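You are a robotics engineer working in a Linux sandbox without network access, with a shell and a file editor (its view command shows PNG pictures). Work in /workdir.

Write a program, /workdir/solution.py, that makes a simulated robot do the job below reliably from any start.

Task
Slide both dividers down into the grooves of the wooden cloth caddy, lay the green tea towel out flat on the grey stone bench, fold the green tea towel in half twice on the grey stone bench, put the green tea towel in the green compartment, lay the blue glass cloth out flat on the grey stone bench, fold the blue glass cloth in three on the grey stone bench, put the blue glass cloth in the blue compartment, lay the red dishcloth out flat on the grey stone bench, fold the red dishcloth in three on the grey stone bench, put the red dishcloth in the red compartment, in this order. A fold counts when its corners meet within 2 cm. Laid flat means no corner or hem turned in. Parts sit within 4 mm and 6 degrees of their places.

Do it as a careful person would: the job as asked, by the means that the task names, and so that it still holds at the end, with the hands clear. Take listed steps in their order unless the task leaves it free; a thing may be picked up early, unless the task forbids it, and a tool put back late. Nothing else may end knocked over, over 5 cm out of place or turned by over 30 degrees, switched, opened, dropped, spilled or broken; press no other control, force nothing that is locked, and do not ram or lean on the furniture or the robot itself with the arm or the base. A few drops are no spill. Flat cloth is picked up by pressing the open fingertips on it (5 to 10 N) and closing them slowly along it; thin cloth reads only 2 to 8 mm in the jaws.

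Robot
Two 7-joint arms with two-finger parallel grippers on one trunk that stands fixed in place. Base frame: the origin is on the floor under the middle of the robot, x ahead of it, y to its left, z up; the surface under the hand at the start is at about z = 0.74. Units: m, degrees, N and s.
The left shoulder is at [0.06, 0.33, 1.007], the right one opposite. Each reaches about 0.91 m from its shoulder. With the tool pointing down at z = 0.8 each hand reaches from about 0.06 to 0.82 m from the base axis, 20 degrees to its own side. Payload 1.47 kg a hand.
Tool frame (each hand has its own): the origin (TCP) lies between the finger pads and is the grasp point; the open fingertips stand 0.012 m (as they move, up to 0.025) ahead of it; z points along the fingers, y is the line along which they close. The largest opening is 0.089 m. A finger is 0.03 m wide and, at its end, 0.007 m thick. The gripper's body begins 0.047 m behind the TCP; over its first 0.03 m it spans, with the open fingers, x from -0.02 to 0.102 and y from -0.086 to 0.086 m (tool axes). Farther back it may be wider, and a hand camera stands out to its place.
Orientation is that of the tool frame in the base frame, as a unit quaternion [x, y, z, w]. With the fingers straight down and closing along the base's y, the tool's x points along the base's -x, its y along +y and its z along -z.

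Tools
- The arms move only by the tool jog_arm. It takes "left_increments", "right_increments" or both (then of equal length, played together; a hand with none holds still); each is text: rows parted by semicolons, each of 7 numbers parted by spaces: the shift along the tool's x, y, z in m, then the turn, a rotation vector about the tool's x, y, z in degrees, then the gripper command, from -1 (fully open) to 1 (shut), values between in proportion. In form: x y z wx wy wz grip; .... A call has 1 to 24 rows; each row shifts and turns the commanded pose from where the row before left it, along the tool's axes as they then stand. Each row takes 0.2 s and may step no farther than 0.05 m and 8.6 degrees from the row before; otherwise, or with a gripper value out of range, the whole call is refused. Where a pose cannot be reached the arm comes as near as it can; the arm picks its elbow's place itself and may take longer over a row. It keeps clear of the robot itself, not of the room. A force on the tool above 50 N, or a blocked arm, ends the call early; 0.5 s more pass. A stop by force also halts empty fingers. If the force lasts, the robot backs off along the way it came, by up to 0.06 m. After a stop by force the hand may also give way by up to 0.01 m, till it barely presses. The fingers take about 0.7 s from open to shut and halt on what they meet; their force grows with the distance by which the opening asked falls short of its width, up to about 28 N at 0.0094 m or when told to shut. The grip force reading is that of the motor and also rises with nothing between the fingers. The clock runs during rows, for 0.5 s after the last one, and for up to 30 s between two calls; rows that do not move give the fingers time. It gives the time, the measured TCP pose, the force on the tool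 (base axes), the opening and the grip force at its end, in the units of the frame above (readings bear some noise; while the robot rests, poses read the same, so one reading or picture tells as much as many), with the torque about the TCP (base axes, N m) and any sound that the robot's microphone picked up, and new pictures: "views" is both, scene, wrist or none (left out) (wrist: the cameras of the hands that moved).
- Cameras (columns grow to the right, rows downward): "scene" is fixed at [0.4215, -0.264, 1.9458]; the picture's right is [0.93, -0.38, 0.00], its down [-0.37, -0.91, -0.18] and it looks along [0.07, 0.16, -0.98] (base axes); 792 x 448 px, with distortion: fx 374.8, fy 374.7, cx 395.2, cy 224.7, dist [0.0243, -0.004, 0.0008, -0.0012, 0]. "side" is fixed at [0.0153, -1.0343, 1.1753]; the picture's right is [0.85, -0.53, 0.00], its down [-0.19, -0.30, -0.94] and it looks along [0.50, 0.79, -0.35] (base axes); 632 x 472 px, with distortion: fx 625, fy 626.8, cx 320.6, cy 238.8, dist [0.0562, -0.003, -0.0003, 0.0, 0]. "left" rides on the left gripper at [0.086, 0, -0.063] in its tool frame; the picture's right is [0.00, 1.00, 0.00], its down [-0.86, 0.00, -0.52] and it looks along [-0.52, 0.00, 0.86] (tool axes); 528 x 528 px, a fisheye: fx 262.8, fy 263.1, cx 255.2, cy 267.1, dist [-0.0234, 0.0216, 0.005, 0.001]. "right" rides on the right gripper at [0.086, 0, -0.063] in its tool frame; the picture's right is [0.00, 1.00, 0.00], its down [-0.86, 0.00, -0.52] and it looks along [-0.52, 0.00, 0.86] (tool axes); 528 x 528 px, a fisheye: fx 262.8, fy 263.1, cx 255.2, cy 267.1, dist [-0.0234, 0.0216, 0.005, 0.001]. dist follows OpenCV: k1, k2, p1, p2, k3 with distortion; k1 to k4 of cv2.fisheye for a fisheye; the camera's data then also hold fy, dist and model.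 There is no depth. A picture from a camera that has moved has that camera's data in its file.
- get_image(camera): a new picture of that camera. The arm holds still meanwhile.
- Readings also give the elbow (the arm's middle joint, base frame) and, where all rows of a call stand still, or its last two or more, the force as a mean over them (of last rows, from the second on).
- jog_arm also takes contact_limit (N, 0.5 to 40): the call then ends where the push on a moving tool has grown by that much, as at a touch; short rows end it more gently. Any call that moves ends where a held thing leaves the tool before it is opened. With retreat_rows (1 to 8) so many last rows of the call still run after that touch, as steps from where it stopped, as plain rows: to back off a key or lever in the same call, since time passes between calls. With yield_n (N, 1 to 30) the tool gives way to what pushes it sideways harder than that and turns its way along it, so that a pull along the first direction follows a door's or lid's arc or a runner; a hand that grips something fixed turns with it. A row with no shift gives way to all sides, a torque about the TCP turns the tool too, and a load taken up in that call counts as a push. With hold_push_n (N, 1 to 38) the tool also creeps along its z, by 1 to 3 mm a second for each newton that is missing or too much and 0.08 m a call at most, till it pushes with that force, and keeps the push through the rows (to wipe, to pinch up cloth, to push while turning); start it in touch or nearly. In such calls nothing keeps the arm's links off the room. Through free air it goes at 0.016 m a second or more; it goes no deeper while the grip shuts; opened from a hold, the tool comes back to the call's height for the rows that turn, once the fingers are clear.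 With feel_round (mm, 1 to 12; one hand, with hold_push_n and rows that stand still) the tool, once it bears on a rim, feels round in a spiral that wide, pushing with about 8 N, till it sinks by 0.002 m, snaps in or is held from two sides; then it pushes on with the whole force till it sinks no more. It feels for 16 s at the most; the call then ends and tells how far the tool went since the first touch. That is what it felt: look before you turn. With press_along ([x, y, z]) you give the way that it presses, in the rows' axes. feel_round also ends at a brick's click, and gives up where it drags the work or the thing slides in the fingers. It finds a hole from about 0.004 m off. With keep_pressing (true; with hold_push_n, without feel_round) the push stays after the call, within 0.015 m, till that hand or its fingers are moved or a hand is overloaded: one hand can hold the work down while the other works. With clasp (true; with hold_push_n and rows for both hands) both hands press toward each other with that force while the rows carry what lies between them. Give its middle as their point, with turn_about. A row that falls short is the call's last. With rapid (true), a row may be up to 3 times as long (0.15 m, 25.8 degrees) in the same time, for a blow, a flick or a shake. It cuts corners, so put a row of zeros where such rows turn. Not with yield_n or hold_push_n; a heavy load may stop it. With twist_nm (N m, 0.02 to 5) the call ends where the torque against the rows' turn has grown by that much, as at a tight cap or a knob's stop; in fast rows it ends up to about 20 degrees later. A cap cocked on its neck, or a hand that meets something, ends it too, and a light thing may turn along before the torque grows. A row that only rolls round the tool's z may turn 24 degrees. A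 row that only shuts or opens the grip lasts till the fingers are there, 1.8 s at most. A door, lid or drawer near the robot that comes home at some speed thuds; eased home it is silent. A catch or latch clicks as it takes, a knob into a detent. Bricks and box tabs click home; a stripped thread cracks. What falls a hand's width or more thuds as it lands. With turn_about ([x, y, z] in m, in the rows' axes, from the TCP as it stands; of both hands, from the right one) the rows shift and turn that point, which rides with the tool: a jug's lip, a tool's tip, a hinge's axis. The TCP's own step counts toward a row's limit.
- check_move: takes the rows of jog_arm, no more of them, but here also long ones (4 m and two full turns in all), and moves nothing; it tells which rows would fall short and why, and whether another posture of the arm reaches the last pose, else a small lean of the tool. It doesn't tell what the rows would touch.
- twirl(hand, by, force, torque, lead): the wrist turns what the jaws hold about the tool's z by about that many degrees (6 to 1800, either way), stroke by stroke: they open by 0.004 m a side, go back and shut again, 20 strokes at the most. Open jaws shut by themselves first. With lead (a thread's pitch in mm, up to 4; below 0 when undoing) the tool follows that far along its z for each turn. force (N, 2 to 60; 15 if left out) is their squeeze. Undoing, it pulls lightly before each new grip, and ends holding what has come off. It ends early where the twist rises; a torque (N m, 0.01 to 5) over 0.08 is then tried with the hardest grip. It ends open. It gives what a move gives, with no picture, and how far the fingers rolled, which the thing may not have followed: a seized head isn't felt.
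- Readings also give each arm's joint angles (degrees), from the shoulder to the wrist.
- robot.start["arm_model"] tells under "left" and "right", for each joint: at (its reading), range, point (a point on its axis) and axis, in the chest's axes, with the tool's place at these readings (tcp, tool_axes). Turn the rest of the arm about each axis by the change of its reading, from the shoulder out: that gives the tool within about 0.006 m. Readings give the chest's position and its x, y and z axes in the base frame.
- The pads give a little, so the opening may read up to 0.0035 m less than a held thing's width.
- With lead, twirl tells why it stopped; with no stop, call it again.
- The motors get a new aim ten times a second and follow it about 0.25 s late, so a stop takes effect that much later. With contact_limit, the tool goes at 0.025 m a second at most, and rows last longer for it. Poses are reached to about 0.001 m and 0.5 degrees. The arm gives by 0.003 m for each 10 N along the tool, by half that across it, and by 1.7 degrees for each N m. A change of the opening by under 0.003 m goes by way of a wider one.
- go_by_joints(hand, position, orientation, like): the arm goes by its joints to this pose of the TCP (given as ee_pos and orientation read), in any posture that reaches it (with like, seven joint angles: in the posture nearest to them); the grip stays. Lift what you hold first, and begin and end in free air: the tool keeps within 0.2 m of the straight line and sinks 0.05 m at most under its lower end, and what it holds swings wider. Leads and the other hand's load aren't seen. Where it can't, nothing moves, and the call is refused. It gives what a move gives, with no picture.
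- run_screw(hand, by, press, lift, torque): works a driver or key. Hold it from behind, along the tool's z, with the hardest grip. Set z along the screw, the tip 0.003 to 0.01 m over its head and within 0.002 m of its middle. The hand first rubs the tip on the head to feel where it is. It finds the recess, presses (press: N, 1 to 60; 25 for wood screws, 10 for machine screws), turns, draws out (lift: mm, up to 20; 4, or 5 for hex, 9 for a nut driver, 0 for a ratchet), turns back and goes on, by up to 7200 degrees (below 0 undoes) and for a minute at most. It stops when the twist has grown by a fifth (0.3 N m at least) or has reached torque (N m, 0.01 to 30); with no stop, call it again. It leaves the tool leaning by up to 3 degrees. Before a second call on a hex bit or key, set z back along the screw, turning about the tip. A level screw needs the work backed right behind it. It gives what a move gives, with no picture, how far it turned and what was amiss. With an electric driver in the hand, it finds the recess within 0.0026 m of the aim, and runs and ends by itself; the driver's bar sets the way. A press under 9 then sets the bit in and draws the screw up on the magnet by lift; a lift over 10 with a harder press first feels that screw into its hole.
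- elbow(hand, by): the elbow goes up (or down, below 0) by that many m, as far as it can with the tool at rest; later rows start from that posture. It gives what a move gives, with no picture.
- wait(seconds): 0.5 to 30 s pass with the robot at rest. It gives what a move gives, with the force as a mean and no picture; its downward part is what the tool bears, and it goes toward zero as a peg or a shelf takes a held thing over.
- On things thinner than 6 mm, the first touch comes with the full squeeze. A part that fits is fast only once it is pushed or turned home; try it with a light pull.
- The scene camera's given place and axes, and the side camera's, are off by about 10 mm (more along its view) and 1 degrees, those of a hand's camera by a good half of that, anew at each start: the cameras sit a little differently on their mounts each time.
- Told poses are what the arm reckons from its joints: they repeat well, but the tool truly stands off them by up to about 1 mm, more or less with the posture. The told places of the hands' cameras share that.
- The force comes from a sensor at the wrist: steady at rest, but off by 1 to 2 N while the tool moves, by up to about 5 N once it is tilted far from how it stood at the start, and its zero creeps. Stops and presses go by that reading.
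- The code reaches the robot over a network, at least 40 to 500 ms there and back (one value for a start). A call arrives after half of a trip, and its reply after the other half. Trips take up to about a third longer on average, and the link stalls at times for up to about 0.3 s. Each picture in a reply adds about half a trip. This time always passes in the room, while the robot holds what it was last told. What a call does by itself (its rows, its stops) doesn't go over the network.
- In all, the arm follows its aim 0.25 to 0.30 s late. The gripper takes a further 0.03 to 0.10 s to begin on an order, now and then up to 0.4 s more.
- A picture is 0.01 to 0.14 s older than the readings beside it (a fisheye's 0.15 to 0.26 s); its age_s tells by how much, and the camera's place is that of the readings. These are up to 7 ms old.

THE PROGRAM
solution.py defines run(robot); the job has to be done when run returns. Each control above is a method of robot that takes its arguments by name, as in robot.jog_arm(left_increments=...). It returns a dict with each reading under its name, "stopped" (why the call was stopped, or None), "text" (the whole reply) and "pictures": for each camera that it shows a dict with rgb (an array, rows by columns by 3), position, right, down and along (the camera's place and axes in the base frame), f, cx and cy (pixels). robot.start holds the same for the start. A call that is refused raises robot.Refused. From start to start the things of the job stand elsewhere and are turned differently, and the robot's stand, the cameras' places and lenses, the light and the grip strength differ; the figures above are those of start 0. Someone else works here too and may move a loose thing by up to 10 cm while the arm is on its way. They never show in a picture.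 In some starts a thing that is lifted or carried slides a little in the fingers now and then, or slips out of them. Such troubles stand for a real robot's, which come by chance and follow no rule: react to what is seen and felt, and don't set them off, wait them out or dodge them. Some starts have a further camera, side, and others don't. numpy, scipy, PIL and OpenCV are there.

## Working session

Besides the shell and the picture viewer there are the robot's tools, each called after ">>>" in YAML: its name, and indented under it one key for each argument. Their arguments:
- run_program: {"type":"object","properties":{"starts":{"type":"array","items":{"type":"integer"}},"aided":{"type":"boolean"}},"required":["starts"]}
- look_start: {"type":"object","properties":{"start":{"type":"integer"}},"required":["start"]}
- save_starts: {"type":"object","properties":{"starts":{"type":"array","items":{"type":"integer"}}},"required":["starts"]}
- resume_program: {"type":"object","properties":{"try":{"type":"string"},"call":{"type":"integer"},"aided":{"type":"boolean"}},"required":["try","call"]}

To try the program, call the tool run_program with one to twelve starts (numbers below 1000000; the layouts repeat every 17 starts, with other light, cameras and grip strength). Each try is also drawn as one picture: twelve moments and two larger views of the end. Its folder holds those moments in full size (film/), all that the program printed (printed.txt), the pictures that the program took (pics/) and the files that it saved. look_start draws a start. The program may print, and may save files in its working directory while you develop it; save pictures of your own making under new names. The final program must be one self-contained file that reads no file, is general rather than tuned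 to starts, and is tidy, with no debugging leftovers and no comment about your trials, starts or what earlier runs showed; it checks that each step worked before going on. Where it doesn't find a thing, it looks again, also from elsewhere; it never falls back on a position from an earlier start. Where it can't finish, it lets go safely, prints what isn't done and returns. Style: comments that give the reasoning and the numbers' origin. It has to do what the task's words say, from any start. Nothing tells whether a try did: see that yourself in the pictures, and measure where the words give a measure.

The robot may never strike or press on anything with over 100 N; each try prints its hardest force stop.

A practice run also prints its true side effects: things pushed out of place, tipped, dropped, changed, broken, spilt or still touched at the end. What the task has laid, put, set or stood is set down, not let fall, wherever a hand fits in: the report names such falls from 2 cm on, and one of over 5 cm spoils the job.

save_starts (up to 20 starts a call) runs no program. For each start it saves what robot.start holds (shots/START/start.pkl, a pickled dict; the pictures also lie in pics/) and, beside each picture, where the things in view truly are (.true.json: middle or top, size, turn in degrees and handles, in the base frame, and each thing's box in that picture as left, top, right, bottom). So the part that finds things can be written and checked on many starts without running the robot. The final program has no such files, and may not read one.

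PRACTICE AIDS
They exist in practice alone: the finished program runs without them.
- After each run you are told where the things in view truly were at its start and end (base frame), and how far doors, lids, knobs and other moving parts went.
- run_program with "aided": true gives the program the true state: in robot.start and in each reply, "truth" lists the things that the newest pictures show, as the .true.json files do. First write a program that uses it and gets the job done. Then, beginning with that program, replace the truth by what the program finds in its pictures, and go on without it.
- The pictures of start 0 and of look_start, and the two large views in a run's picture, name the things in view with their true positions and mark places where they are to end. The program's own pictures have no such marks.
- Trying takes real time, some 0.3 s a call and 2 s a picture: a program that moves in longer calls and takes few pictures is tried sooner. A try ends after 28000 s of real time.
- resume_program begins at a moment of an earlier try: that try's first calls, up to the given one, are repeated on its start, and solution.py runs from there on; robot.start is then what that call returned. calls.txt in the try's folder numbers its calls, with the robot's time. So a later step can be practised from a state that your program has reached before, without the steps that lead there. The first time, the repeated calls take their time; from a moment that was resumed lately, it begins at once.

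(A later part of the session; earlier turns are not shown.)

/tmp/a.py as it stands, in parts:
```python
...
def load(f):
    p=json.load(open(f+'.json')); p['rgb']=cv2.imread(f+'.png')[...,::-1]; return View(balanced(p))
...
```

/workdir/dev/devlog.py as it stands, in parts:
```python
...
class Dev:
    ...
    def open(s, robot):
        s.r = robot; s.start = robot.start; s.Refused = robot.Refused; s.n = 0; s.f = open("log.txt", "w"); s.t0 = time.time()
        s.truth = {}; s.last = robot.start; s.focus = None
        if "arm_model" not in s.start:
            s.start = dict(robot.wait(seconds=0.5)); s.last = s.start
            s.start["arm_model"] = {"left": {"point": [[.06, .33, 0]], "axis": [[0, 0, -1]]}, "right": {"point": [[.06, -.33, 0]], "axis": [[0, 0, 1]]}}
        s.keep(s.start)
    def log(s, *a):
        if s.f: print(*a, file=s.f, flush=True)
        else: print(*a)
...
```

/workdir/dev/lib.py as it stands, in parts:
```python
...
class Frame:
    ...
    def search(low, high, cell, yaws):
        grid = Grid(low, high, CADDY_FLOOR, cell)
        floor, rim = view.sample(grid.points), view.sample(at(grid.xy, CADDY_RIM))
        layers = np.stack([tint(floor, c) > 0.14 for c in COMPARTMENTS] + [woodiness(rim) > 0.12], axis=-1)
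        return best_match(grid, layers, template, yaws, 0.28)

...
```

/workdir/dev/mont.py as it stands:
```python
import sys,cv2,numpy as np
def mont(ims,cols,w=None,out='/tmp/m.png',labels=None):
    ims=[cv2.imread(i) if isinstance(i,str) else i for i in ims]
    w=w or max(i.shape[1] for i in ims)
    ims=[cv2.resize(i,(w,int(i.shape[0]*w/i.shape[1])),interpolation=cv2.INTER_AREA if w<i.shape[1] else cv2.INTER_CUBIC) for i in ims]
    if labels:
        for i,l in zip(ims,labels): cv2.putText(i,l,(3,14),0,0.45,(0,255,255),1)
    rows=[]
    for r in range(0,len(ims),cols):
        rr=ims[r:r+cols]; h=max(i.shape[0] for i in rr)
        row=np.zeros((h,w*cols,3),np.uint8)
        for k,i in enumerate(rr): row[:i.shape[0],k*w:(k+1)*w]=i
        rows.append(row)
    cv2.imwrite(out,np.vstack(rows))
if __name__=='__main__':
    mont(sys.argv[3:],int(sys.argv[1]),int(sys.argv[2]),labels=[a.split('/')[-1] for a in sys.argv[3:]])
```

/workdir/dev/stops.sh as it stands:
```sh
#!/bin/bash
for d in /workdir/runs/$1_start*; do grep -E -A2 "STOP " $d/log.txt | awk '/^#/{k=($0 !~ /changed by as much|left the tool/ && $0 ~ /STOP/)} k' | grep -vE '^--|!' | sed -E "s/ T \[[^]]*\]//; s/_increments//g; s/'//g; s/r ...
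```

View /tmp/m.png

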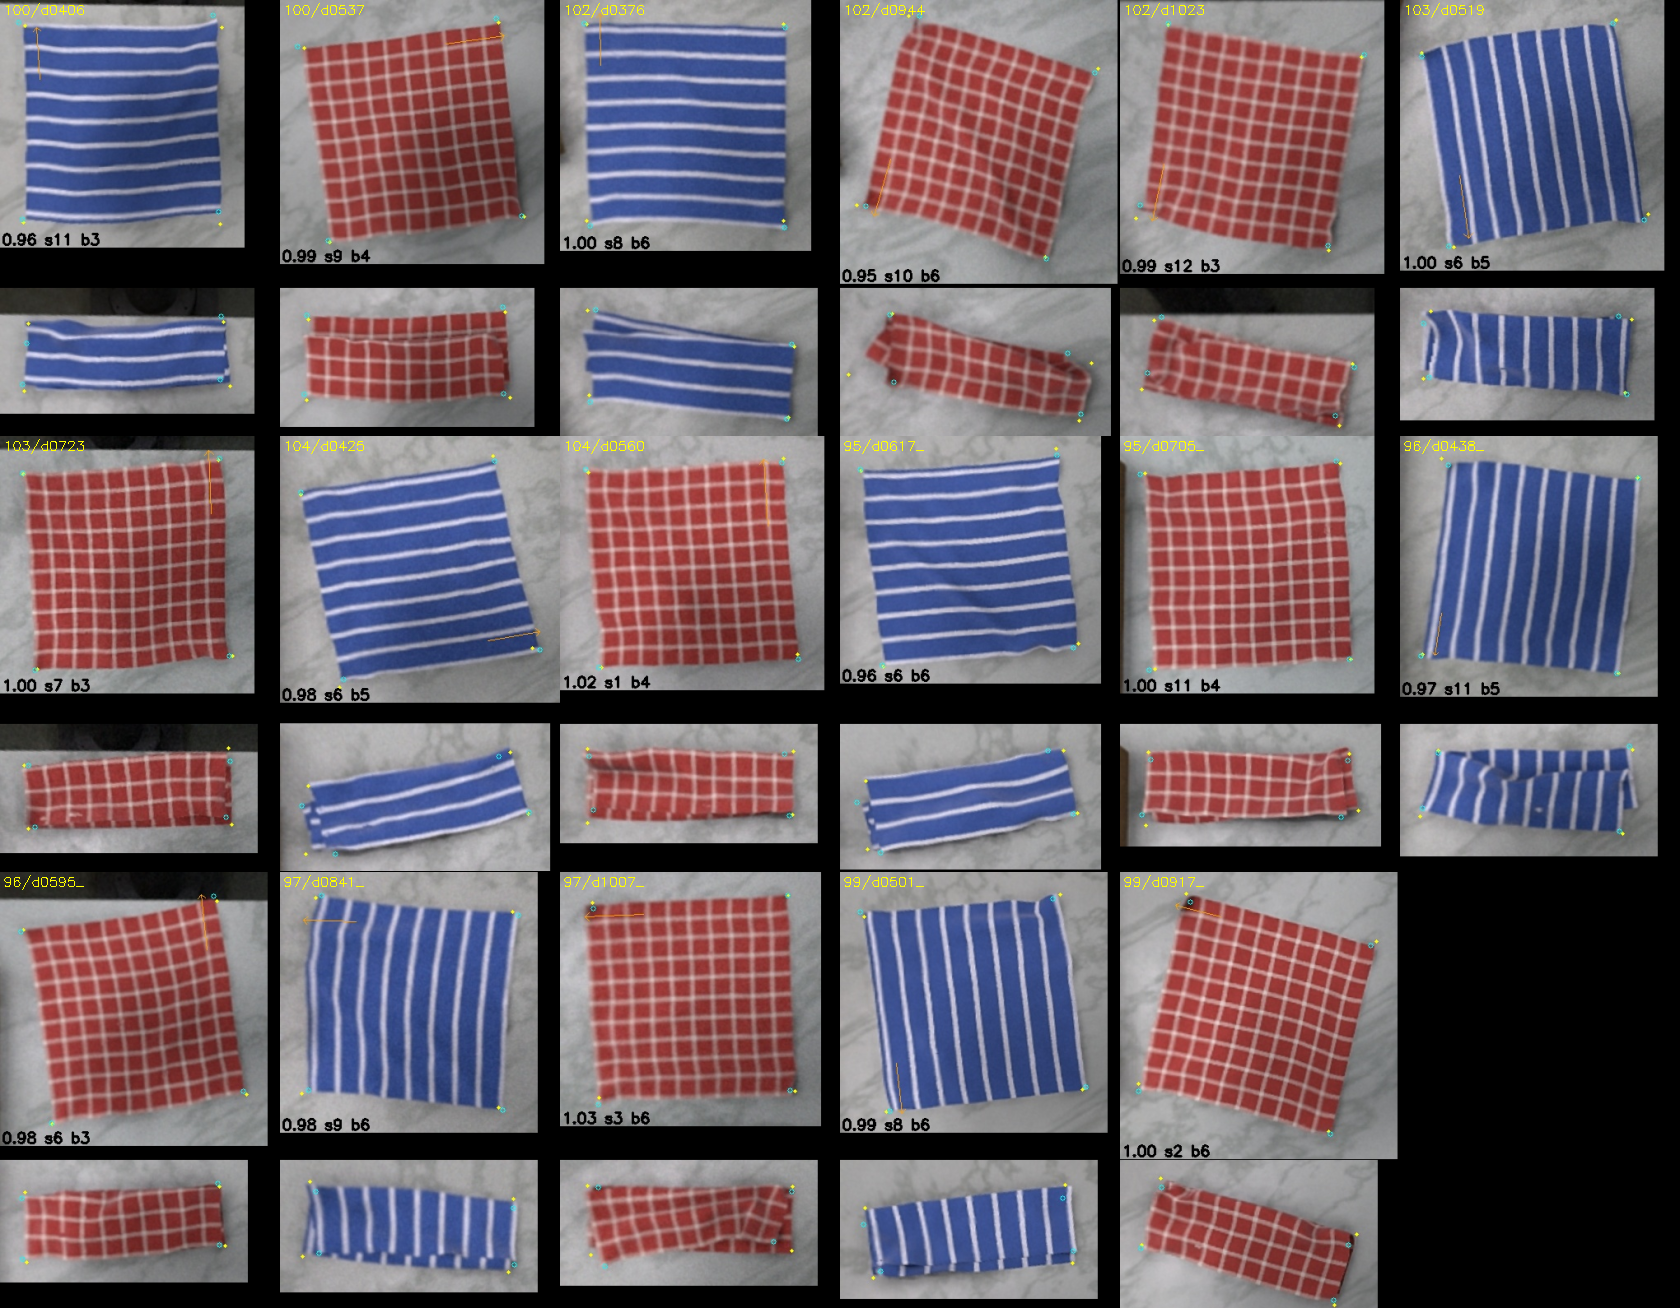

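```bash
cd /workdir/dev; cat > fz.py <<'E'
import sys,glob,re,pickle,numpy as np
N=np.linalg.norm; U=lambda v:v/N(v)
def C(d,n,col):
    f=glob.glob(f'{d}/p{int(n):04d}_*.pkl')[0]; T=pickle.load(open(f,'rb'))['truth']
    return 1000*np.array([t for k,v in T.items() for t in v if k.startswith(col) and 'own_corners' in t][0]['own_corners'])
for kind in sys.argv[2:]:
  for d in sorted(glob.glob(f'../runs/{sys.argv[1]}_start*'),key=lambda d:int(d.split('start')[1])):
    for l in open(d+'/log.txt'):
        w=l.split()
        if not w: continue
        if w[:2]==['STATE','step']: col=w[-3]; P=[]
        if w[0]=='CREASE': cr=re.sub(r"[ '{}:]",'',l[7:].strip())
        if w[0]=='PINCH': P.append('/'.join(re.findall(r'=(\S+)',l)))
        if w[0]=='HANG': H=np.array(eval(re.search(r'\[\[.*?\]\]',l)[0]))
        if w[0]=='RESULT' and w[2]=='before': A=C(d,w[1],col); P=[]; pk=re.findall(r"': ([\d.]+)",l)
        if w[0]=='RESULT' and w[2].startswith(kind):
            B=C(d,w[1],col); m=A.mean(0); o=np.argsort(np.arctan2(*(A-m)[:,1::-1].T)); a,b=A[o,:2],B[o,:2]  # nr, fr, fl, nl
            y=U(a[2]+a[3]-a[0]-a[1]); x=np.array([y[1],-y[0]]); R=np.array([x,y]).T; a,b=a@R,b@R; I=lambda v:str(np.round(v).astype(int).tolist()).replace(' ','')
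            print(d.split('start')[1],col[0],'len',I([a[1,0]-a[0,0],a[2,0]-a[3,0]]),'shear',I([a[1,1]-a[0,1],a[2,1]-a[3,1]]),'far-near x',I([b[1,0]-b[0,0],b[2,0]-b[3,0]]),'y',I([b[1,1]-b[0,1],b[2,1]-b[3,1]]),
              *(('base',I([b[0,0]-a[0,0],b[3,0]-a[3,0]]),I([b[0,1]-a[0,1],b[3,1]-a[3,1]]),'top',I([b[1,0]-a[1,0],b[2,0]-a[2,0]])) if kind=='fold2' else ('hang z',I(H[o,2]),'x',I(H[o,0]))),','.join(pk+re.findall(r"': ([\d.]+)",l)),' '.join(P),cr)
E
python3 fz.py 036 fold2 fold3; python3 - <<'E'
import glob,cv2,numpy as np
from mont import mont
ims=[];lab=[]
for f in sorted(glob.glob('../runs/036_start*/d*_fold384*.jpg')):
    d=f.rsplit('/',1)[0]; g=sorted(glob.glob(d+'/d*_fold192*.jpg'))[0]
    a,b=cv2.imread(f)[:250,:480],cv2.imread(g).transpose(1,0,2)[:220,:480]; im=np.zeros((470,480,3),np.uint8); im[:a.shape[0],:a.shape[1]]=a; im[250:250+b.shape[0],:b.shape[1]]=b
    ims.append(im); lab.append(f.split('start')[1][:9])
mont(ims,5,330,labels=lab)
E
```

```text
95 b len [239,235] shear [8,1] far-near x [63,79] y [24,25] base [19,-28] [-6,-9] top [-158,-183] 0.034,0.057 2.1/8.7 0.018l(275,0),r(275,0)
95 r len [238,242] shear [-3,1] far-near x [66,68] y [-15,-12] base [-2,15] [9,9] top [-174,-159] 0.034,0.07 2.7/2.4 0.018l(273,0),r(273,0)
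96 b len [234,238] shear [-15,-7] far-near x [68,104] y [-14,-4] base [-8,-32] [3,2] top [-174,-167] 0.034,0.045 2.0/2.0 0.018l(264,0),r(264,0)
96 r len [236,236] shear [-7,-5] far-near x [74,75] y [0,1] base [-4,-18] [-7,-5] top [-166,-179] 0.045,0.057 2.3/2.3 0.018l(270,0),r(270,0)
97 b len [237,238] shear [8,5] far-near x [74,69] y [12,8] base [-18,-22] [-5,-4] top [-181,-191] 0.045,0.057 2.5/2.5 0.018l(264,0),r(264,0)
97 r len [238,237] shear [-11,-14] far-near x [96,59] y [1,-26] base [-23,-2] [4,1] top [-164,-179] 0.034,0.07 1.5/2.5 2.5 0.018l(272,0),r(272,0)
99 b len [244,232] shear [13,18] far-near x [59,65] y [15,7] base [10,-5] [-1,9] top [-176,-172] 0.034,0.07 2.3/2.3 0.018l(96,0),r(96,0)
99 r len [238,234] shear [-9,4] far-near x [78,69] y [-8,-2] base [-11,4] [-2,10] top [-171,-161] 0.034,0.07 2.1/2.1 0.018l(255,0),r(255,0)
100 b len [239,239] shear [-4,-2] far-near x [50,77] y [-7,-4] base [12,-12] [-2,-2] top [-177,-174] 0.045,0.07 2.4/2.4 0.018l(272,0),r(272,0)
100 r len [239,242] shear [5,-1] far-near x [95,104] y [-16,-13] base [-38,-14] [12,6] top [-182,-152] 0.034,0.045 2.7/2.0 0.018l(97,0),r(97,10)
102 b len [246,243] shear [11,3] far-near x [112,91] y [-5,-5] base [-46,-9] [9,4] top [-180,-161] 0.045,0.057 2.7/2.3 0.018l(268,0),r(268,10)
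102 r len [240,233] shear [6,10] far-near x [77,66] y [29,37] base [-7,-29] [-15,-18] top [-170,-196] 0.034,0.045 2.1/2.3 0.018l(253,0),r(253,0)
102 r len [223,236] shear [7,-1] far-near x [70,62] y [-4,-12] base [-27,-3] [7,7] top [-180,-177] 0.034,0.057 2.3/2.3 0.018l(260,0),r(260,0)
103 b len [232,239] shear [3,0] far-near x [65,95] y [7,10] base [-13,-18] [-8,-9] top [-180,-162] 0.045,0.045 2.4/2.4 0.018l(270,0),r(270,0)
103 r len [239,240] shear [-3,-6] far-near x [75,67] y [2,-10] base [-11,2] [0,5] top [-175,-170] 0.034,0.057 2.4/2.4 0.018l(275,0),r(275,0)
104 b len [233,236] shear [16,19] far-near x [65,73] y [31,26] base [2,-19] [-11,-4] top [-166,-182] 0.045,0.057 10.7/2.3 0.018l(98,0),r(98,0)
104 r len [241,240] shear [7,11] far-near x [65,75] y [3,3] base [-21,-16] [1,0] top [-197,-180] 0.045,0.057 2.3/2.3 0.018l(273,0),r(273,0)
94 g len [266,261] shear [9,2] far-near x [0,10] y [10,3] hang z [-121,-114,-118,-108] x [15,-19,-1,28] 0.05 2.4/2.4 0.018l(259,0),r(259,0)
95 g len [267,275] shear [5,-4] far-near x [3,6] y [3,-7] hang z [-118,-117,-121,-122] x [8,-20,-13,5] 0.08 2.4/2.4 0.018l(265,0),r(265,0)
96 g len [267,269] shear [-9,-9] far-near x [15,2] y [-6,-8] hang z [-111,-116,-118,-124] x [3,-2,-8,9] 0.08 2.3/2.3 0.018l(88,0),r(268,0)
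97 g len [266,257] shear [-18,-16] far-near x [20,-6] y [-20,-21] hang z [-117,-121,-104,-117] x [18,-15,-20,21] 0.05 2.5/2.5 0.018l(89,0),r(269,0)
99 g len [267,267] shear [1,-8] far-near x [13,7] y [4,-5] hang z [-118,-121,-119,-121] x [12,7,-11,10] 0.08 2.3/2.9 0.018l(91,0),r(271,0)
100 g len [268,269] shear [4,-6] far-near x [4,20] y [2,-5] hang z [-121,-123,-119,-113] x [0,-9,0,4] 0.08 2.0/2.4 0.018l(266,0),r(266,0)
102 g len [268,269] shear [9,5] far-near x [12,3] y [9,0] hang z [-126,-127,-115,-120] x [-5,-8,-27,-5] 0.05 2.3/2.3 0.018l(87,0),r(267,20)
103 g len [272,264] shear [-1,6] far-near x [5,-32] y [12,12] hang z [-117,-122,-72,-116] x [7,-16,-5,17] 0.08 2.4/2.4 0.018l(94,0),r(274,0)
104 g len [272,264] shear [-1,-9] far-near x [8,1] y [1,-8] hang z [-119,-118,-116,-122] x [3,-21,-24,-1] 0.05 2.3/2.3 0.018l(86,0),r(266,0)
```

View /tmp/m.png

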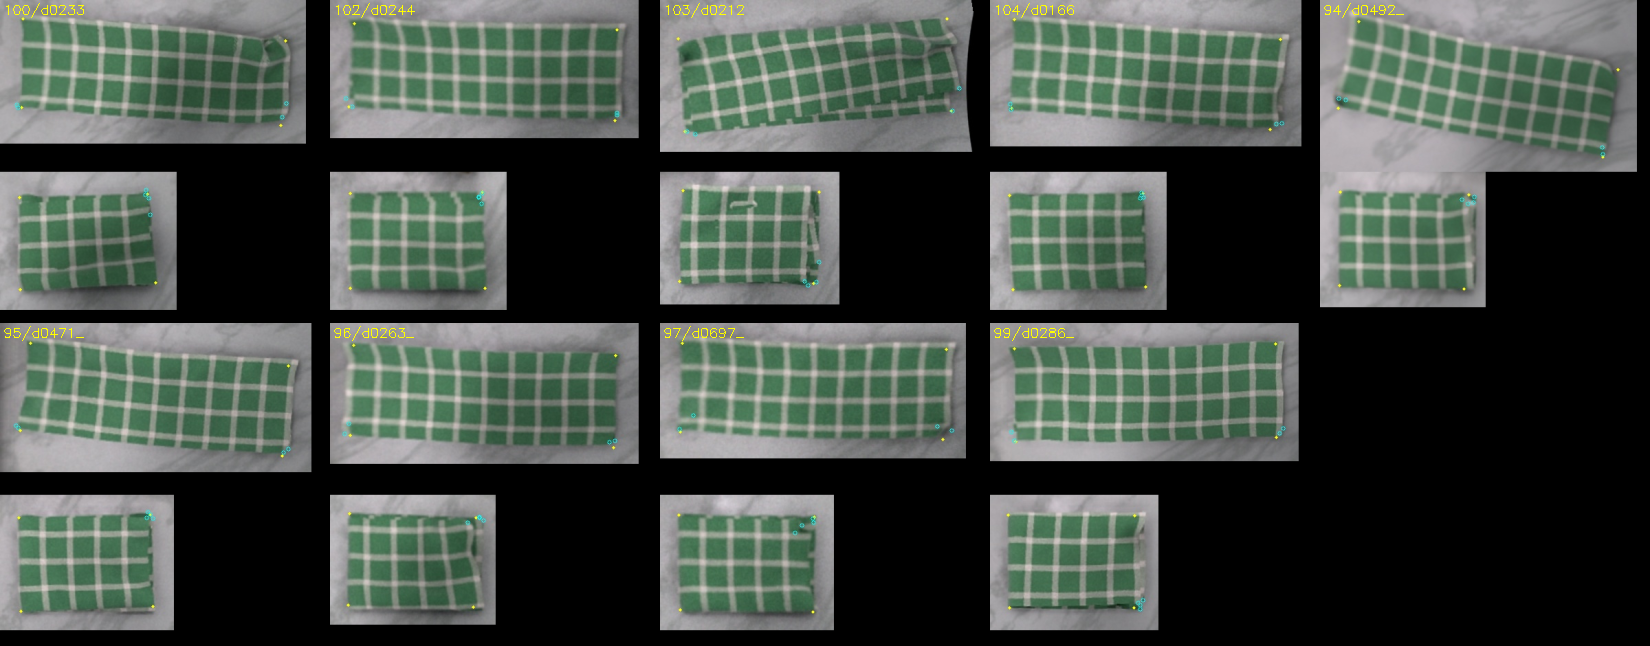

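```bash
cd /workdir/dev; python3 - <<'E'
from pat import *
from mont import mont
ims=[];lab=[]
for s,c in ((96,'b'),(97,'r'),(99,'b'),(103,'b')):
    d=f'../runs/036_start{s}'; f=sorted(glob.glob(d+f'/d*_{c}_stowed.jpg'))[-1]; n=f.split('/')[-1][1:5]
    prev=lambda pat:[x for x in sorted(glob.glob(d+'/'+pat)) if x.split('/')[-1][1:5]<=n]
    ims.append(cv2.imread(prev(f'd*_{c}_slid.jpg')[-1]).transpose(1,0,2)[::-1,::-1].copy()); ims.append(cv2.imread(prev('d*_scoop3.jpg')[-1])[130:340,170:450]); ims.append(cv2.imread(prev('d*_laid.jpg')[-1])[150:360,60:400]); ims.append(cv2.imread(f)); lab+=[f'{s}{c}']*4
    print([l.strip()[:150] for l in open(d+'/log.txt') if l.startswith(f'RESULT {int(n)} ')])
mont(ims,4,400,labels=lab)
E
```

```text
['RESULT 477 stowed [32, 95, 7, 3] z [7, 0, 0, 5] {} C [[-135, 7], [104, 51], [112, -44], [-126, -25]] 0.764']
['RESULT 1049 stowed [13, 54, 33, -9] z [0, 39, 29, 0] {} C [[-128, -16], [-94, -27], [110, -33], [115, 21]] 0.785']
['RESULT 543 stowed [46, 63, 10, 13] z [8, 5, 0, 0] {} C [[-127, -21], [118, -36], [132, 27], [-116, 25]] 0.763']
['RESULT 560 stowed [47, 76, 18, 7] z [2, 7, 11, 22] {} C [[136, 41], [-111, 44], [-114, -32], [121, -7]] 0.768']
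```

View /tmp/m.png

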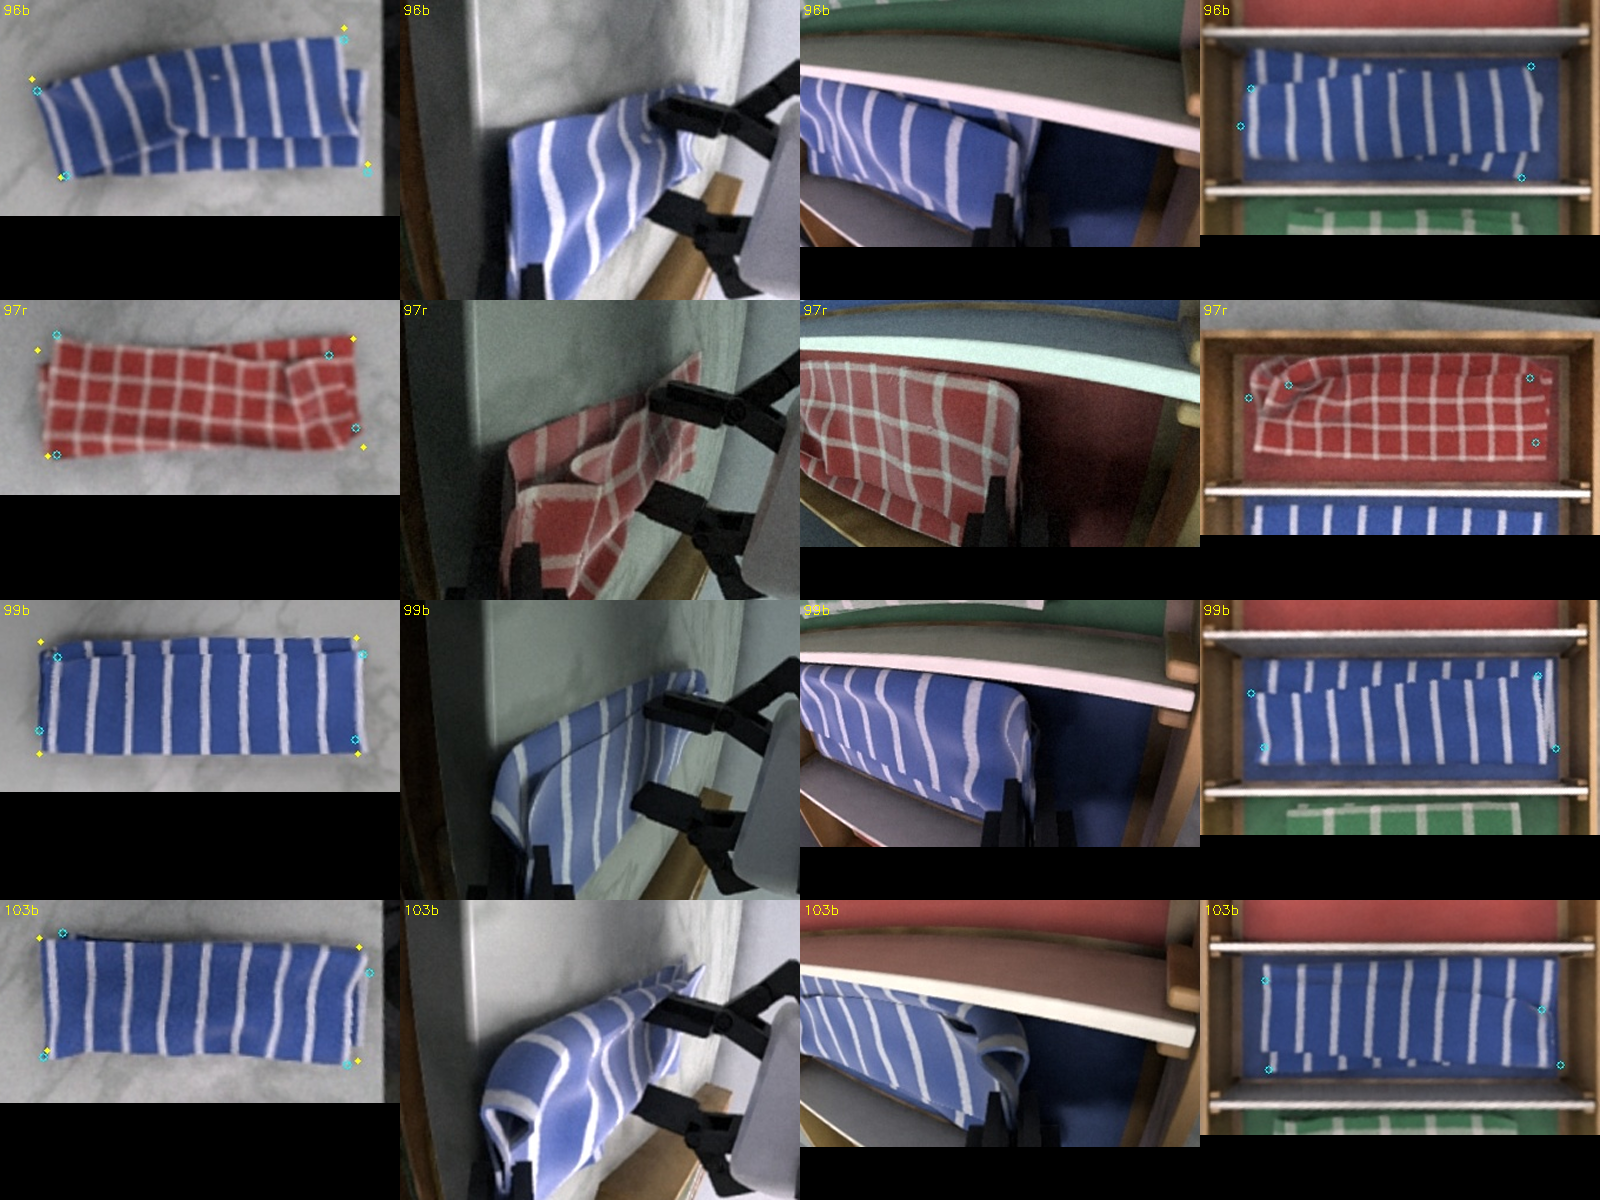

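```bash
cd /workdir/dev; cat > fg.py <<'E'
import sys,glob,re,pickle,numpy as np
I=lambda v:str(np.round(v).astype(int).tolist()).replace(' ','')
for d in sorted(glob.glob(f'../runs/{sys.argv[1]}_start*'),key=lambda d:int(d.split('start')[1])):
    out=None
    for l in open(d+'/log.txt'):
        w=l.split()
        if not w: continue
        if w[0]=='RESULT' and w[2].startswith('fold384'): out=[d.split('start')[1]]; o=None
        if not out: continue
        if w[0]=='SCOOP' and w[1]!='first': out.append('o'+w[2]+'+'+w[3] if w[1][0]=='o' else 'g'+w[1])
        if w[0]=='TRACK' and o is None: C=np.array(eval(re.findall(r'\[\[.*?\]\]',l)[-1])); o=np.argsort(C[:,0]); o=[*sorted(o[:2],key=lambda i:C[i,2])]; P={0:(1,3),1:(0,2),2:(1,3),3:(0,2)}; o+= [[j for j in P[i] if j not in o[:2]][0] for i in o[:2]]; out.append('near'+I(C[o[:2],0])+'far'+I(C[o[2:],0]-C[o[:2],0].mean())+'dy'+I(C[o[2:],1].mean()-C[o[:2],1].mean()))
        if w[0]=='RESULT' and w[2].startswith(('fold192','stowed')):
            C=np.array(eval(re.findall(r'\[\[.*?\]\]',l)[-1]))[o]; z=np.array(eval(re.search(r' z (\[.*?\])',l)[1]))[o]; C=(C-C[2])*(-1 if w[2]=='stowed' else 1)
            out.append(f'| u{I(C[[3,1,0],0])} v{I(C[[3,1,0],1])} z{z.max()}'+(re.search(r'excess (\[.*?\])',l)[1].replace(' ','') if 'excess' in l else ''))
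            if w[2]=='stowed': print(*out); out=None
E
python3 fg.py 036; for s in 98 101; do grep -E "^bench|NO SLIDE|NO ROOM|CREASE" ../runs/036_start$s/log.txt | cut -c1-250 | head -3; done; echo; grep -h -E "NO ROOM" ../runs/036_start{94,95,97,99,102,103}/log.txt | sed 's/array//g; s/  */ /g' | cut -c1-130 | awk 'NR%5==1' | head -24;  grep -c -E "NO ROOM" ../runs/036_start{94,95,97,99,102,103}/log.txt | cut -d: -f2 | tr '\n' ' '
```

```text
94 o17+5 near[261,262]far[388,388]dy0 g2.8 | u[1,-8,-17] v[-8,2,-4] z27[4,6] o13+8 g8.0 | u[-5,1,2] v[-10,-5,-17] z22
95 o11+10 near[206,206]far[395,388]dy0 g2.7 | u[-4,-7,-9] v[-6,-9,-1] z15[1,5] o9+13 g10.8 | u[-1,1,-8] v[0,-1,4] z13
96 o15+6 near[307,307]far[386,393]dy-1 g12.3 | u[6,-17,0] v[4,7,-1] z10[1,1] o7+14 g4.4 | u[0,-22,-2] v[2,5,0] z7
97 o3+18 o22+1 near[224,200]far[384,363]dy4 g2.8 | u[-17,-1,-27] v[4,-6,15] z22[7,6] o6+15 g4.0 | u[-10,8,-27] v[-21,-16,2] z16
99 o10+12 near[207,208]far[388,384]dy0 g2.9 | u[-4,-4,-7] v[13,7,4] z7[0,2] o9+13 g8.1 | u[1,2,-7] v[-3,6,1] z10
100 o10+11 near[308,310]far[389,384]dy24 g2.7 | u[-2,-6,-7] v[-24,-36,-29] z11[6,5] o11+10 g8.0 | u[2,9,-2] v[-3,-13,-15] z12
102 o5+17 o24+-1 near[253,257]far[387,387]dy-3 g2.7 | u[5,0,4] v[-6,-1,9] z14[7,8] o15+7 g5.7 | u[8,7,8] v[0,12,18] z12
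103 o9+13 near[313,296]far[396,382]dy18 g2.7 | u[-12,4,-17] v[5,-29,-1] z10[9,4] o2+21 o27+-3 g3.6 | u[12,3,24] v[3,-36,-4] z12
104 o5+17 o23+0 near[210,205]far[392,384]dy4 g2.7 | u[-3,-3,-5] v[-3,-7,1] z13[5,6] o9+12 g6.1 | u[0,4,5] v[3,4,6] z7
bench 0.3250000000000002 0.8880000000000007 0.5840000000000006
NO SLIDE [0.658  0.2305] [0.585  0.2348] -90.0 [{'l': (array([0.7924, 0.2305]), 21), 'r': (array([0.5236, 0.2305]), 0)}, {'l': (array([0.5236, 0.2305]), 21), 'r': (array([0.7924, 0.2305]), 0)}]
NO SLIDE [0.6589 0.2305] [0.585  0.2348] -90.0 [{'l': (array([0.7933, 0.2305]), 21), 'r': (array([0.5245, 0.2305]), 0)}, {'l': (array([0.5245, 0.2305]), 21), 'r': (array([0.7933, 0.2305]), 0)}]
bench 0.22500000000000012 0.7800000000000006 0.5390000000000006
NO ROOM 11 15 -0.009 {'l': (array([0.643 , 0.2145, 0.7663]), 185, array([0., 0.])), 'r': (array([0.3751, 0.1932, 0.7663]), 185, array([0., 0.]))}
NO ROOM 14 18 -0.009 {'l': (array([0.643 , 0.2145, 0.7663]), 185, array([0., 0.])), 'r': (array([0.3751, 0.1932, 0.7663]), 185, array([0., 0.]))}

NO ROOM 15 22 -0.001 {'l': (([0.6687, 0.2623, 0.7728]), 166, ([-19., 5.])), 'r': (([0.6125, 0.2952, 0.7722]), 234, ([23., 33.]))}
NO ROOM 17 21 -0.013 {'r': (([0.3294, 0.1585, 0.7684]), 138, ([0., 0.]))}
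NO ROOM 8 12 -0.005 {'r': (([0.3128, 0.1894, 0.7684]), 149, ([0., 0.]))}
NO ROOM 3 4 -0.042 {'l': (([ 0.738 , -0.0364, 0.7712]), 143, ([ 16., -12.]))}
NO ROOM 17 21 -0.002 {'r': (([0.3109, 0.1819, 0.7684]), 146, ([0., 0.]))}
NO ROOM 25 32 -0.004 {'l': (([0.3686, 0.1722, 0.7732]), 144, ([ 16., -12.])), 'r': (([0.4878, 0.2099, 0.7705]), 256, ([0., 0.]))}
NO ROOM 25 32 -0.004 {'l': (([0.3686, 0.1728, 0.7732]), 144, ([ 16., -12.])), 'r': (([0.4883, 0.2108, 0.7705]), 256, ([0., 0.]))}
NO ROOM 8 27 -0.019 {'l': (([0.5315, 0.0751, 1.05 ]), 270, ([0., 0.])), 'r': (([ 0.42 , -0.3112, 0.98 ]), 170, ([0., 0.]))}
NO ROOM 8 27 -0.019 {'l': (([0.5315, 0.0751, 1.05 ]), 270, ([0., 0.])), 'r': (([ 0.42 , -0.3112, 0.98 ]), 170, ([0., 0.]))}
NO ROOM 8 27 -0.019 {'l': (([0.5315, 0.0751, 1.05 ]), 270, ([0., 0.])), 'r': (([ 0.42 , -0.3112, 0.98 ]), 170, ([0., 0.]))}
NO ROOM 8 27 -0.019 {'l': (([0.5315, 0.0751, 1.05 ]), 270, ([0., 0.])), 'r': (([ 0.42 , -0.3112, 0.98 ]), 170, ([0., 0.]))}
NO ROOM 8 27 -0.019 {'l': (([0.5315, 0.0751, 1.05 ]), 270, ([0., 0.])), 'r': (([ 0.42 , -0.3112, 0.98 ]), 170, ([0., 0.]))}
NO ROOM 8 27 -0.019 {'l': (([0.5315, 0.0751, 1.05 ]), 270, ([0., 0.])), 'r': (([ 0.42 , -0.3112, 0.98 ]), 170, ([0., 0.]))}
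NO ROOM 8 27 -0.019 {'l': (([0.5315, 0.0751, 1.05 ]), 270, ([0., 0.])), 'r': (([ 0.42 , -0.3112, 0.98 ]), 170, ([0., 0.]))}
NO ROOM 8 27 -0.019 {'l': (([0.5315, 0.0751, 1.05 ]), 270, ([0., 0.])), 'r': (([ 0.42 , -0.3112, 0.98 ]), 170, ([0., 0.]))}
NO ROOM 8 27 -0.019 {'l': (([0.5315, 0.0751, 1.05 ]), 270, ([0., 0.])), 'r': (([ 0.42 , -0.3112, 0.98 ]), 170, ([0., 0.]))}
NO ROOM 8 27 -0.019 {'l': (([0.5315, 0.0751, 1.05 ]), 270, ([0., 0.])), 'r': (([ 0.42 , -0.3112, 0.98 ]), 170, ([0., 0.]))}
NO ROOM 8 27 -0.019 {'l': (([0.5315, 0.0751, 1.05 ]), 270, ([0., 0.])), 'r': (([ 0.42 , -0.3112, 0.98 ]), 170, ([0., 0.]))}
NO ROOM 8 27 -0.019 {'l': (([0.5315, 0.0751, 1.05 ]), 270, ([0., 0.])), 'r': (([ 0.42 , -0.3112, 0.98 ]), 170, ([0., 0.]))}
NO ROOM 8 27 -0.019 {'l': (([0.5315, 0.0751, 1.05 ]), 270, ([0., 0.])), 'r': (([ 0.42 , -0.3112, 0.98 ]), 170, ([0., 0.]))}
NO ROOM 8 27 -0.019 {'l': (([0.5315, 0.0751, 1.05 ]), 270, ([0., 0.])), 'r': (([ 0.42 , -0.3112, 0.98 ]), 170, ([0., 0.]))}
NO ROOM 8 27 -0.019 {'l': (([0.5315, 0.0751, 1.05 ]), 270, ([0., 0.])), 'r': (([ 0.42 , -0.3112, 0.98 ]), 170, ([0., 0.]))}
NO ROOM 8 27 -0.019 {'l': (([0.5315, 0.0751, 1.05 ]), 270, ([0., 0.])), 'r': (([ 0.42 , -0.3112, 0.98 ]), 170, ([0., 0.]))}
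NO ROOM 3 4 -0.051 {'l': (([0.37 , 0.1698, 0.9 ]), 145, ([ 16., -12.]))}
21 131 1 5 5 6 
```

```bash
cd /workdir/dev; grep -E "BOARD|TROUBLE|depth end|seated" ../runs/036_start93/log.txt | cut -c1-150 | head -24; ./stops.sh 036 2>/dev/null | cut -c1-260 | head -12
```

```text
TROUBLE it has slipped out of the fingers
seated? [0.014  0.0027]
seated? [0.0324 0.0098]
TROUBLE the divider does not enter its grooves
seated? None
seated? [-0.034   0.0099]
depth end 0.041200000000000125
seated? [0.0006 0.0021]
seated? [0.037  0.0102]
BOARD [ 0.5617 -0.2442  0.7439] [-0.4934 -0.8696  0.0183] [[0.562, -0.246, 0.747], [0.573, -0.247, 0.772]]
BOARD gap 0.0448 0.0
BOARD left 0.0056 [-2.5  3.7  1.4]
BOARD right 0.0048 [0.2 0.1 0.2]
depth end 0.03610000000000002
seated? None
seated? [-0.002  -0.0005]
BOARD [ 0.4613 -0.0479  0.7519] [-0.9956  0.0562 -0.0745] [[0.453, -0.234, 0.767], [0.444, -0.056, 0.742]]
BOARD gap 0.0 0.0
TROUBLE it has slipped out of the fingers
seated? None
seated? [-0.0024  0.0013]
BOARD [ 0.4595 -0.0475  0.7517] [-0.9955  0.0547 -0.0779] [[0.453, -0.234, 0.767], [0.444, -0.056, 0.742]]
BOARD gap 0.0 0.03
TROUBLE it has slipped out of the fingers
95 #294 jog_arm {left: 24, right: 24}  row 6 (left hand): the arm was blocked (forearm on something outside); the commanded pose is now the measured o
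      l [0.3672, 0.2185, 0.8801] F [1.4, -0.9, -0.3] gap 0.0135 0.0 elb [0.04 0.49 1.26] [ 71 -39 -47 158 -50  52  14]
      r [0.4926, 0.159, 0.8811] F [2.1, 0.0, 2.8] gap 0.0252 0.0 elb [ 0.26 -0.16  1.16] [ 36  50  20  59 -10  80 -21]
96 #524 jog_arm {left: 7}  row 7 (left hand): the force on the tool passed its limit at 50 N (the readings are from after the stop); the commanded pos
      l [0.6948, 0.2481, 0.7629] F [1.1, -0.4, -0.1] gap 0.0595 0.0 elb [0.31 0.3  1.17] [  5  47   3  83  -2  50 -52]
TROUBLE stopped in row 7 (left hand): the force on the tool passed its limit at 50 N (the readings are from after the stop); the commanded pose is now
```

```bash
cd /workdir/dev; cat > t.py <<'E'
from pat import *
from mont import mont
L=open('../runs/036_start93/log.txt').read().split('\n'); fs=[]
for i,l in enumerate(L):
    if l.startswith('seated?') or l.startswith('BOARD ['):
        n=[int(x.split()[0][1:]) for x in L[:i] if 'get_image' in x][-1]
        if n not in fs: fs.append(n)
ims=[]
for n in fs[:6]:
    v,T=load(f'../runs/036_start93/p{n:04d}_right.pkl'); ims.append(np.clip(v.rgb*1.2,0,255).astype(np.uint8)[:330,:,::-1].copy())
    print(n,[(t['centre'],t['yaw'],t['tilt'],t['foot_top_z']) for t in T.get('caddy divider',[])],T['wooden cloth caddy'][0]['centre'][:2])
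mont(ims,3,460,labels=[str(n) for n in fs])
E
python3 t.py; grep -B9 -A3 "^#294 " ../runs/036_start95/log.txt | grep -v "^      !" | cut -c1-190; grep -A12 "^#294 " ../runs/036_start95/log.txt | tail -8 | cut -c1-190; grep "^bench" ../runs/036_start95/log.txt;  grep -B7 -A1 "^#524 " ../runs/036_start96/log.txt | cut -c1-170; grep -A1 -E "STOP.*blocked" ../runs/036_start99/log.txt | cut -c1-210
```

```text
39 [([0.571, -0.276, 0.791], 82.0, 9, [0.745, 0.837]), ([0.535, -0.584, 0.766], 0.0, 0, [0.744, 0.789])] [0.544, -0.26]
65 [([0.565, -0.25, 0.747], 63.0, 90, [0.745, 0.75]), ([0.446, -0.861, 0.762], 0.0, 0, [0.74, 0.785])] [0.544, -0.249]
90 [([0.562, -0.246, 0.747], 63.0, 90, [0.745, 0.75]), ([0.573, -0.247, 0.772], 85.0, 0, [0.75, 0.795])] [0.542, -0.245]
101 [([0.562, -0.246, 0.747], 63.0, 90, [0.745, 0.75]), ([0.573, -0.247, 0.772], 85.0, 0, [0.75, 0.795])] [0.542, -0.245]
147 [([0.453, -0.234, 0.767], -94.0, 180, [0.745, 0.79]), ([0.444, -0.056, 0.742], -5.0, 90, [0.74, 0.745])] [0.54, -0.241]
158 [([0.453, -0.234, 0.767], -94.0, 180, [0.745, 0.79]), ([0.444, -0.056, 0.742], -5.0, 90, [0.74, 0.745])] [0.54, -0.241]
#292 jog_arm {'left_increments': 8, 'right_increments': 8, 'hold_push_n': 5} real 4/1381 sim 846.6
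      l [0.3718, 0.1689, 0.7695] F [-1.0, 0.1, 9.7] T [0.12, 0.23, 0.0] gap 0.0117 0.1 elb [0.12 0.33 1.3 ] [ 128   -5 -102  168    6   -9  -17]
      r [0.4861, 0.2112, 0.7658] F [0.2, 1.3, 4.0] T [-0.17, 0.03, -0.04] gap 0.0252 0.1 elb [ 0.26 -0.13  1.11] [ 42  60  17  61 -17  61 -18]
#293 jog_arm {'left_increments': 1} real 2/1383 sim 847.7
      l [0.371, 0.1695, 0.7699] F [1.5, -0.8, 1.4] T [0.07, 0.15, -0.01] gap 0.0117 0.1 elb [0.12 0.33 1.3 ] [ 125   -5 -100  169    5   -9  -16]
NO ROOM 4 6 -0.022 {'l': (array([ 0.3217, -0.0399,  0.7712]), 144, array([ 16., -12.]))}
TROUBLE there is no room for that move
NO ROOM 8 28 -0.016 {'l': (array([0.532 , 0.0742, 1.05  ]), 270, array([0., 0.])), 'r': (array([ 0.42 , -0.312,  0.98 ]), 170, array([0., 0.]))}
NO ROOM 12 34 -0.012 {'l': (array([0.532 , 0.0742, 1.05  ]), 270, array([0., 0.])), 'r': (array([ 0.42 , -0.312,  0.98 ]), 170, array([0., 0.]))}
#294 jog_arm {'left_increments': 24, 'right_increments': 24} real 10/1395 sim 852.5 STOP stopped in row 6 (left hand): the arm was blocked (forearm on something outside); the commanded pose 
      l [0.3672, 0.2185, 0.8801] F [1.4, -0.9, -0.3] T [0.13, 0.18, 0.04] gap 0.0135 0.0 elb [0.04 0.49 1.26] [ 71 -39 -47 158 -50  52  14]
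      r [0.4926, 0.159, 0.8811] F [2.1, 0.0, 2.8] T [-0.05, 0.17, -0.04] gap 0.0252 0.0 elb [ 0.26 -0.16  1.16] [ 36  50  20  59 -10  80 -21]
#295 elbow {'hand': 'left', 'by': 0.08} real 2/1398 sim 854.5
      l [0.3669, 0.2181, 0.8803] F [0.6, -0.5, -0.6] T [0.06, 0.06, 0.02] gap 0.0135 0.0 elb [0.01 0.43 1.28] [ 51 -31 -28 160 -35  43   3]
      ! left hand out of reach, approached as far as the arm can: row 1
      ! the left forearm leant on something, up to 9 N
ELBOW -0.038 0.021
#296 jog_arm {'left_increments': 6, 'right_increments': 6} real 2/1400 sim 856.7
      l [0.3928, 0.1947, 0.9081] F [1.1, -0.8, -0.3] T [0.1, 0.15, 0.02] gap 0.0795 0.1 elb [0.02 0.42 1.29] [ 50 -28 -25 155 -27  42  21]
      r [0.4789, 0.0807, 0.8947] F [0.4, 1.4, 0.8] T [-0.19, 0.06, 0.01] gap 0.0384 0.1 elb [ 0.23 -0.23  1.23] [ 26  32  20  87  -3  68 -14]
bench 0.22500000000000012 0.7830000000000006 0.5870000000000006
#521 jog_arm {'left_increments': 13, 'hold_push_n': 8} real 36/2327 sim 1164.2
      l [0.6946, 0.2364, 0.7654] F [5.3, 5.5, 8.6] T [-0.1, 0.53, 0.42] gap 0.002 6.7 elb [0.31 0.3  1.17] [  7  47   2  82  -1  51 -49]
#522 jog_arm {'left_increments': 2, 'hold_push_n': 3} real 5/2332 sim 1165.4
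      l [0.6936, 0.236, 0.7654] F [5.0, 5.0, 4.1] T [-0.18, 0.44, 0.38] gap 0.0016 22.0 elb [0.31 0.3  1.17] [  7  47   2  82  -1  52 -49]
PINCH 8 l 48 p1 2.0/7 =1.6
#523 jog_arm {'left_increments': 1} real 6/2338 sim 1166.8
      l [0.6925, 0.2348, 0.7631] F [4.9, 3.7, 1.0] T [-0.33, 0.52, 0.49] gap 0.056 0.5 elb [0.31 0.3  1.17] [  7  48   2  81  -1  52 -50]
#524 jog_arm {'left_increments': 7} real 9/2347 sim 1169.2 STOP stopped in row 7 (left hand): the force on the tool passed its limit at 50 N (the readings are from after 
      l [0.6948, 0.2481, 0.7629] F [1.1, -0.4, -0.1] T [0.06, 0.16, -0.01] gap 0.0595 0.0 elb [0.31 0.3  1.17] [  5  47   3  83  -2  50 -52]
```

View /tmp/m.png

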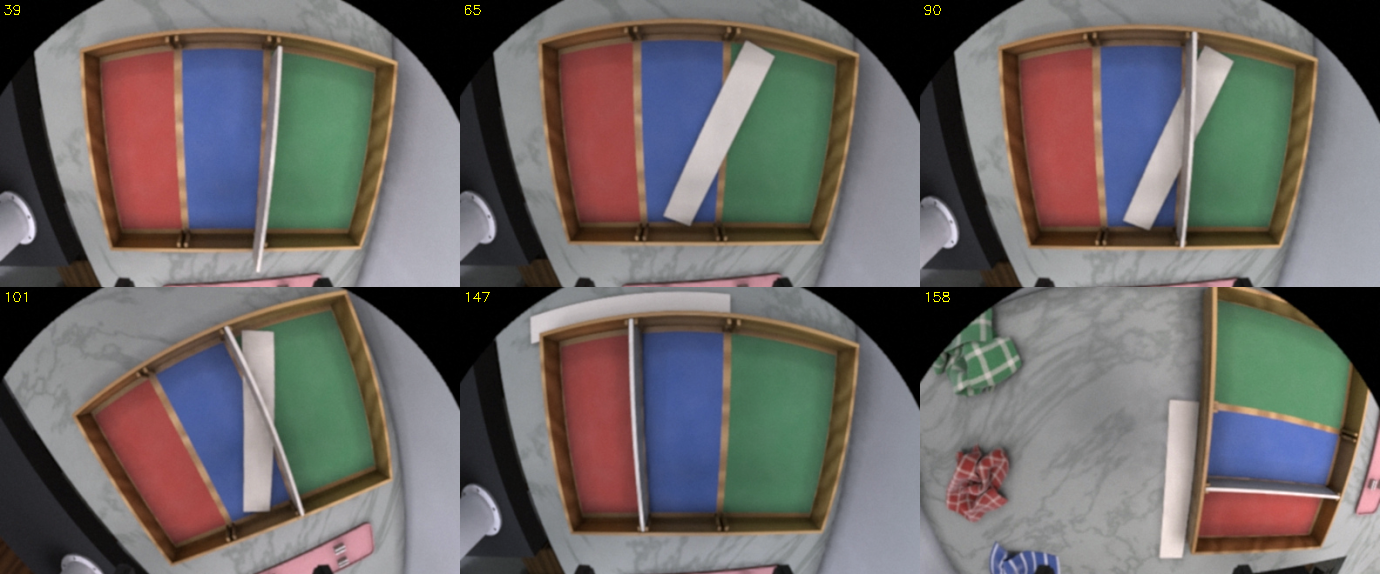

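```bash
cd /workdir/dev; cat > m3.py <<'E'
import sys,glob,cv2,numpy as np
from mont import mont
ims=[];lab=[]; cols=13
for a in sys.argv[2:]:
    s,c=a[:-1],a[-1]; d=f'../runs/{sys.argv[1]}_start{s}'; seq=[]; last=''
    for l in open(d+'/log.txt'):
        w=l.split()
        if w[:1] in (['ONE'],['SWEEP']) and w[1]!='none': last=w[0][0]
        if w[:1]==['TWO']: last='F' if w[-1]=='True' else 'T'
        if w[:1]==['STATE'] and w[1]!='step' and w[2][0]==c: seq.append((int(w[1]),last)); last=''
    seq=[x for i,x in enumerate(seq) if x[1] and not (x[1]=='S' and i+1<len(seq) and seq[i+1][1]=='S')][:2*cols]
    for n,k in seq:
        im=cv2.imread(f'{d}/d{n:04d}_{c}.jpg'); S=max(im.shape[:2]); o=np.zeros((S,S,3),np.uint8); o[:im.shape[0],:im.shape[1]]=im; ims.append(o); lab.append(f'{k}{n}')
    while len(ims)%cols: ims.append(np.zeros((9,9,3),np.uint8)); lab.append('')
mont(ims,cols,150,labels=lab)
E
python3 m3.py 036 94g 97g 99r 102r 94b
```

```text
(no output)
```

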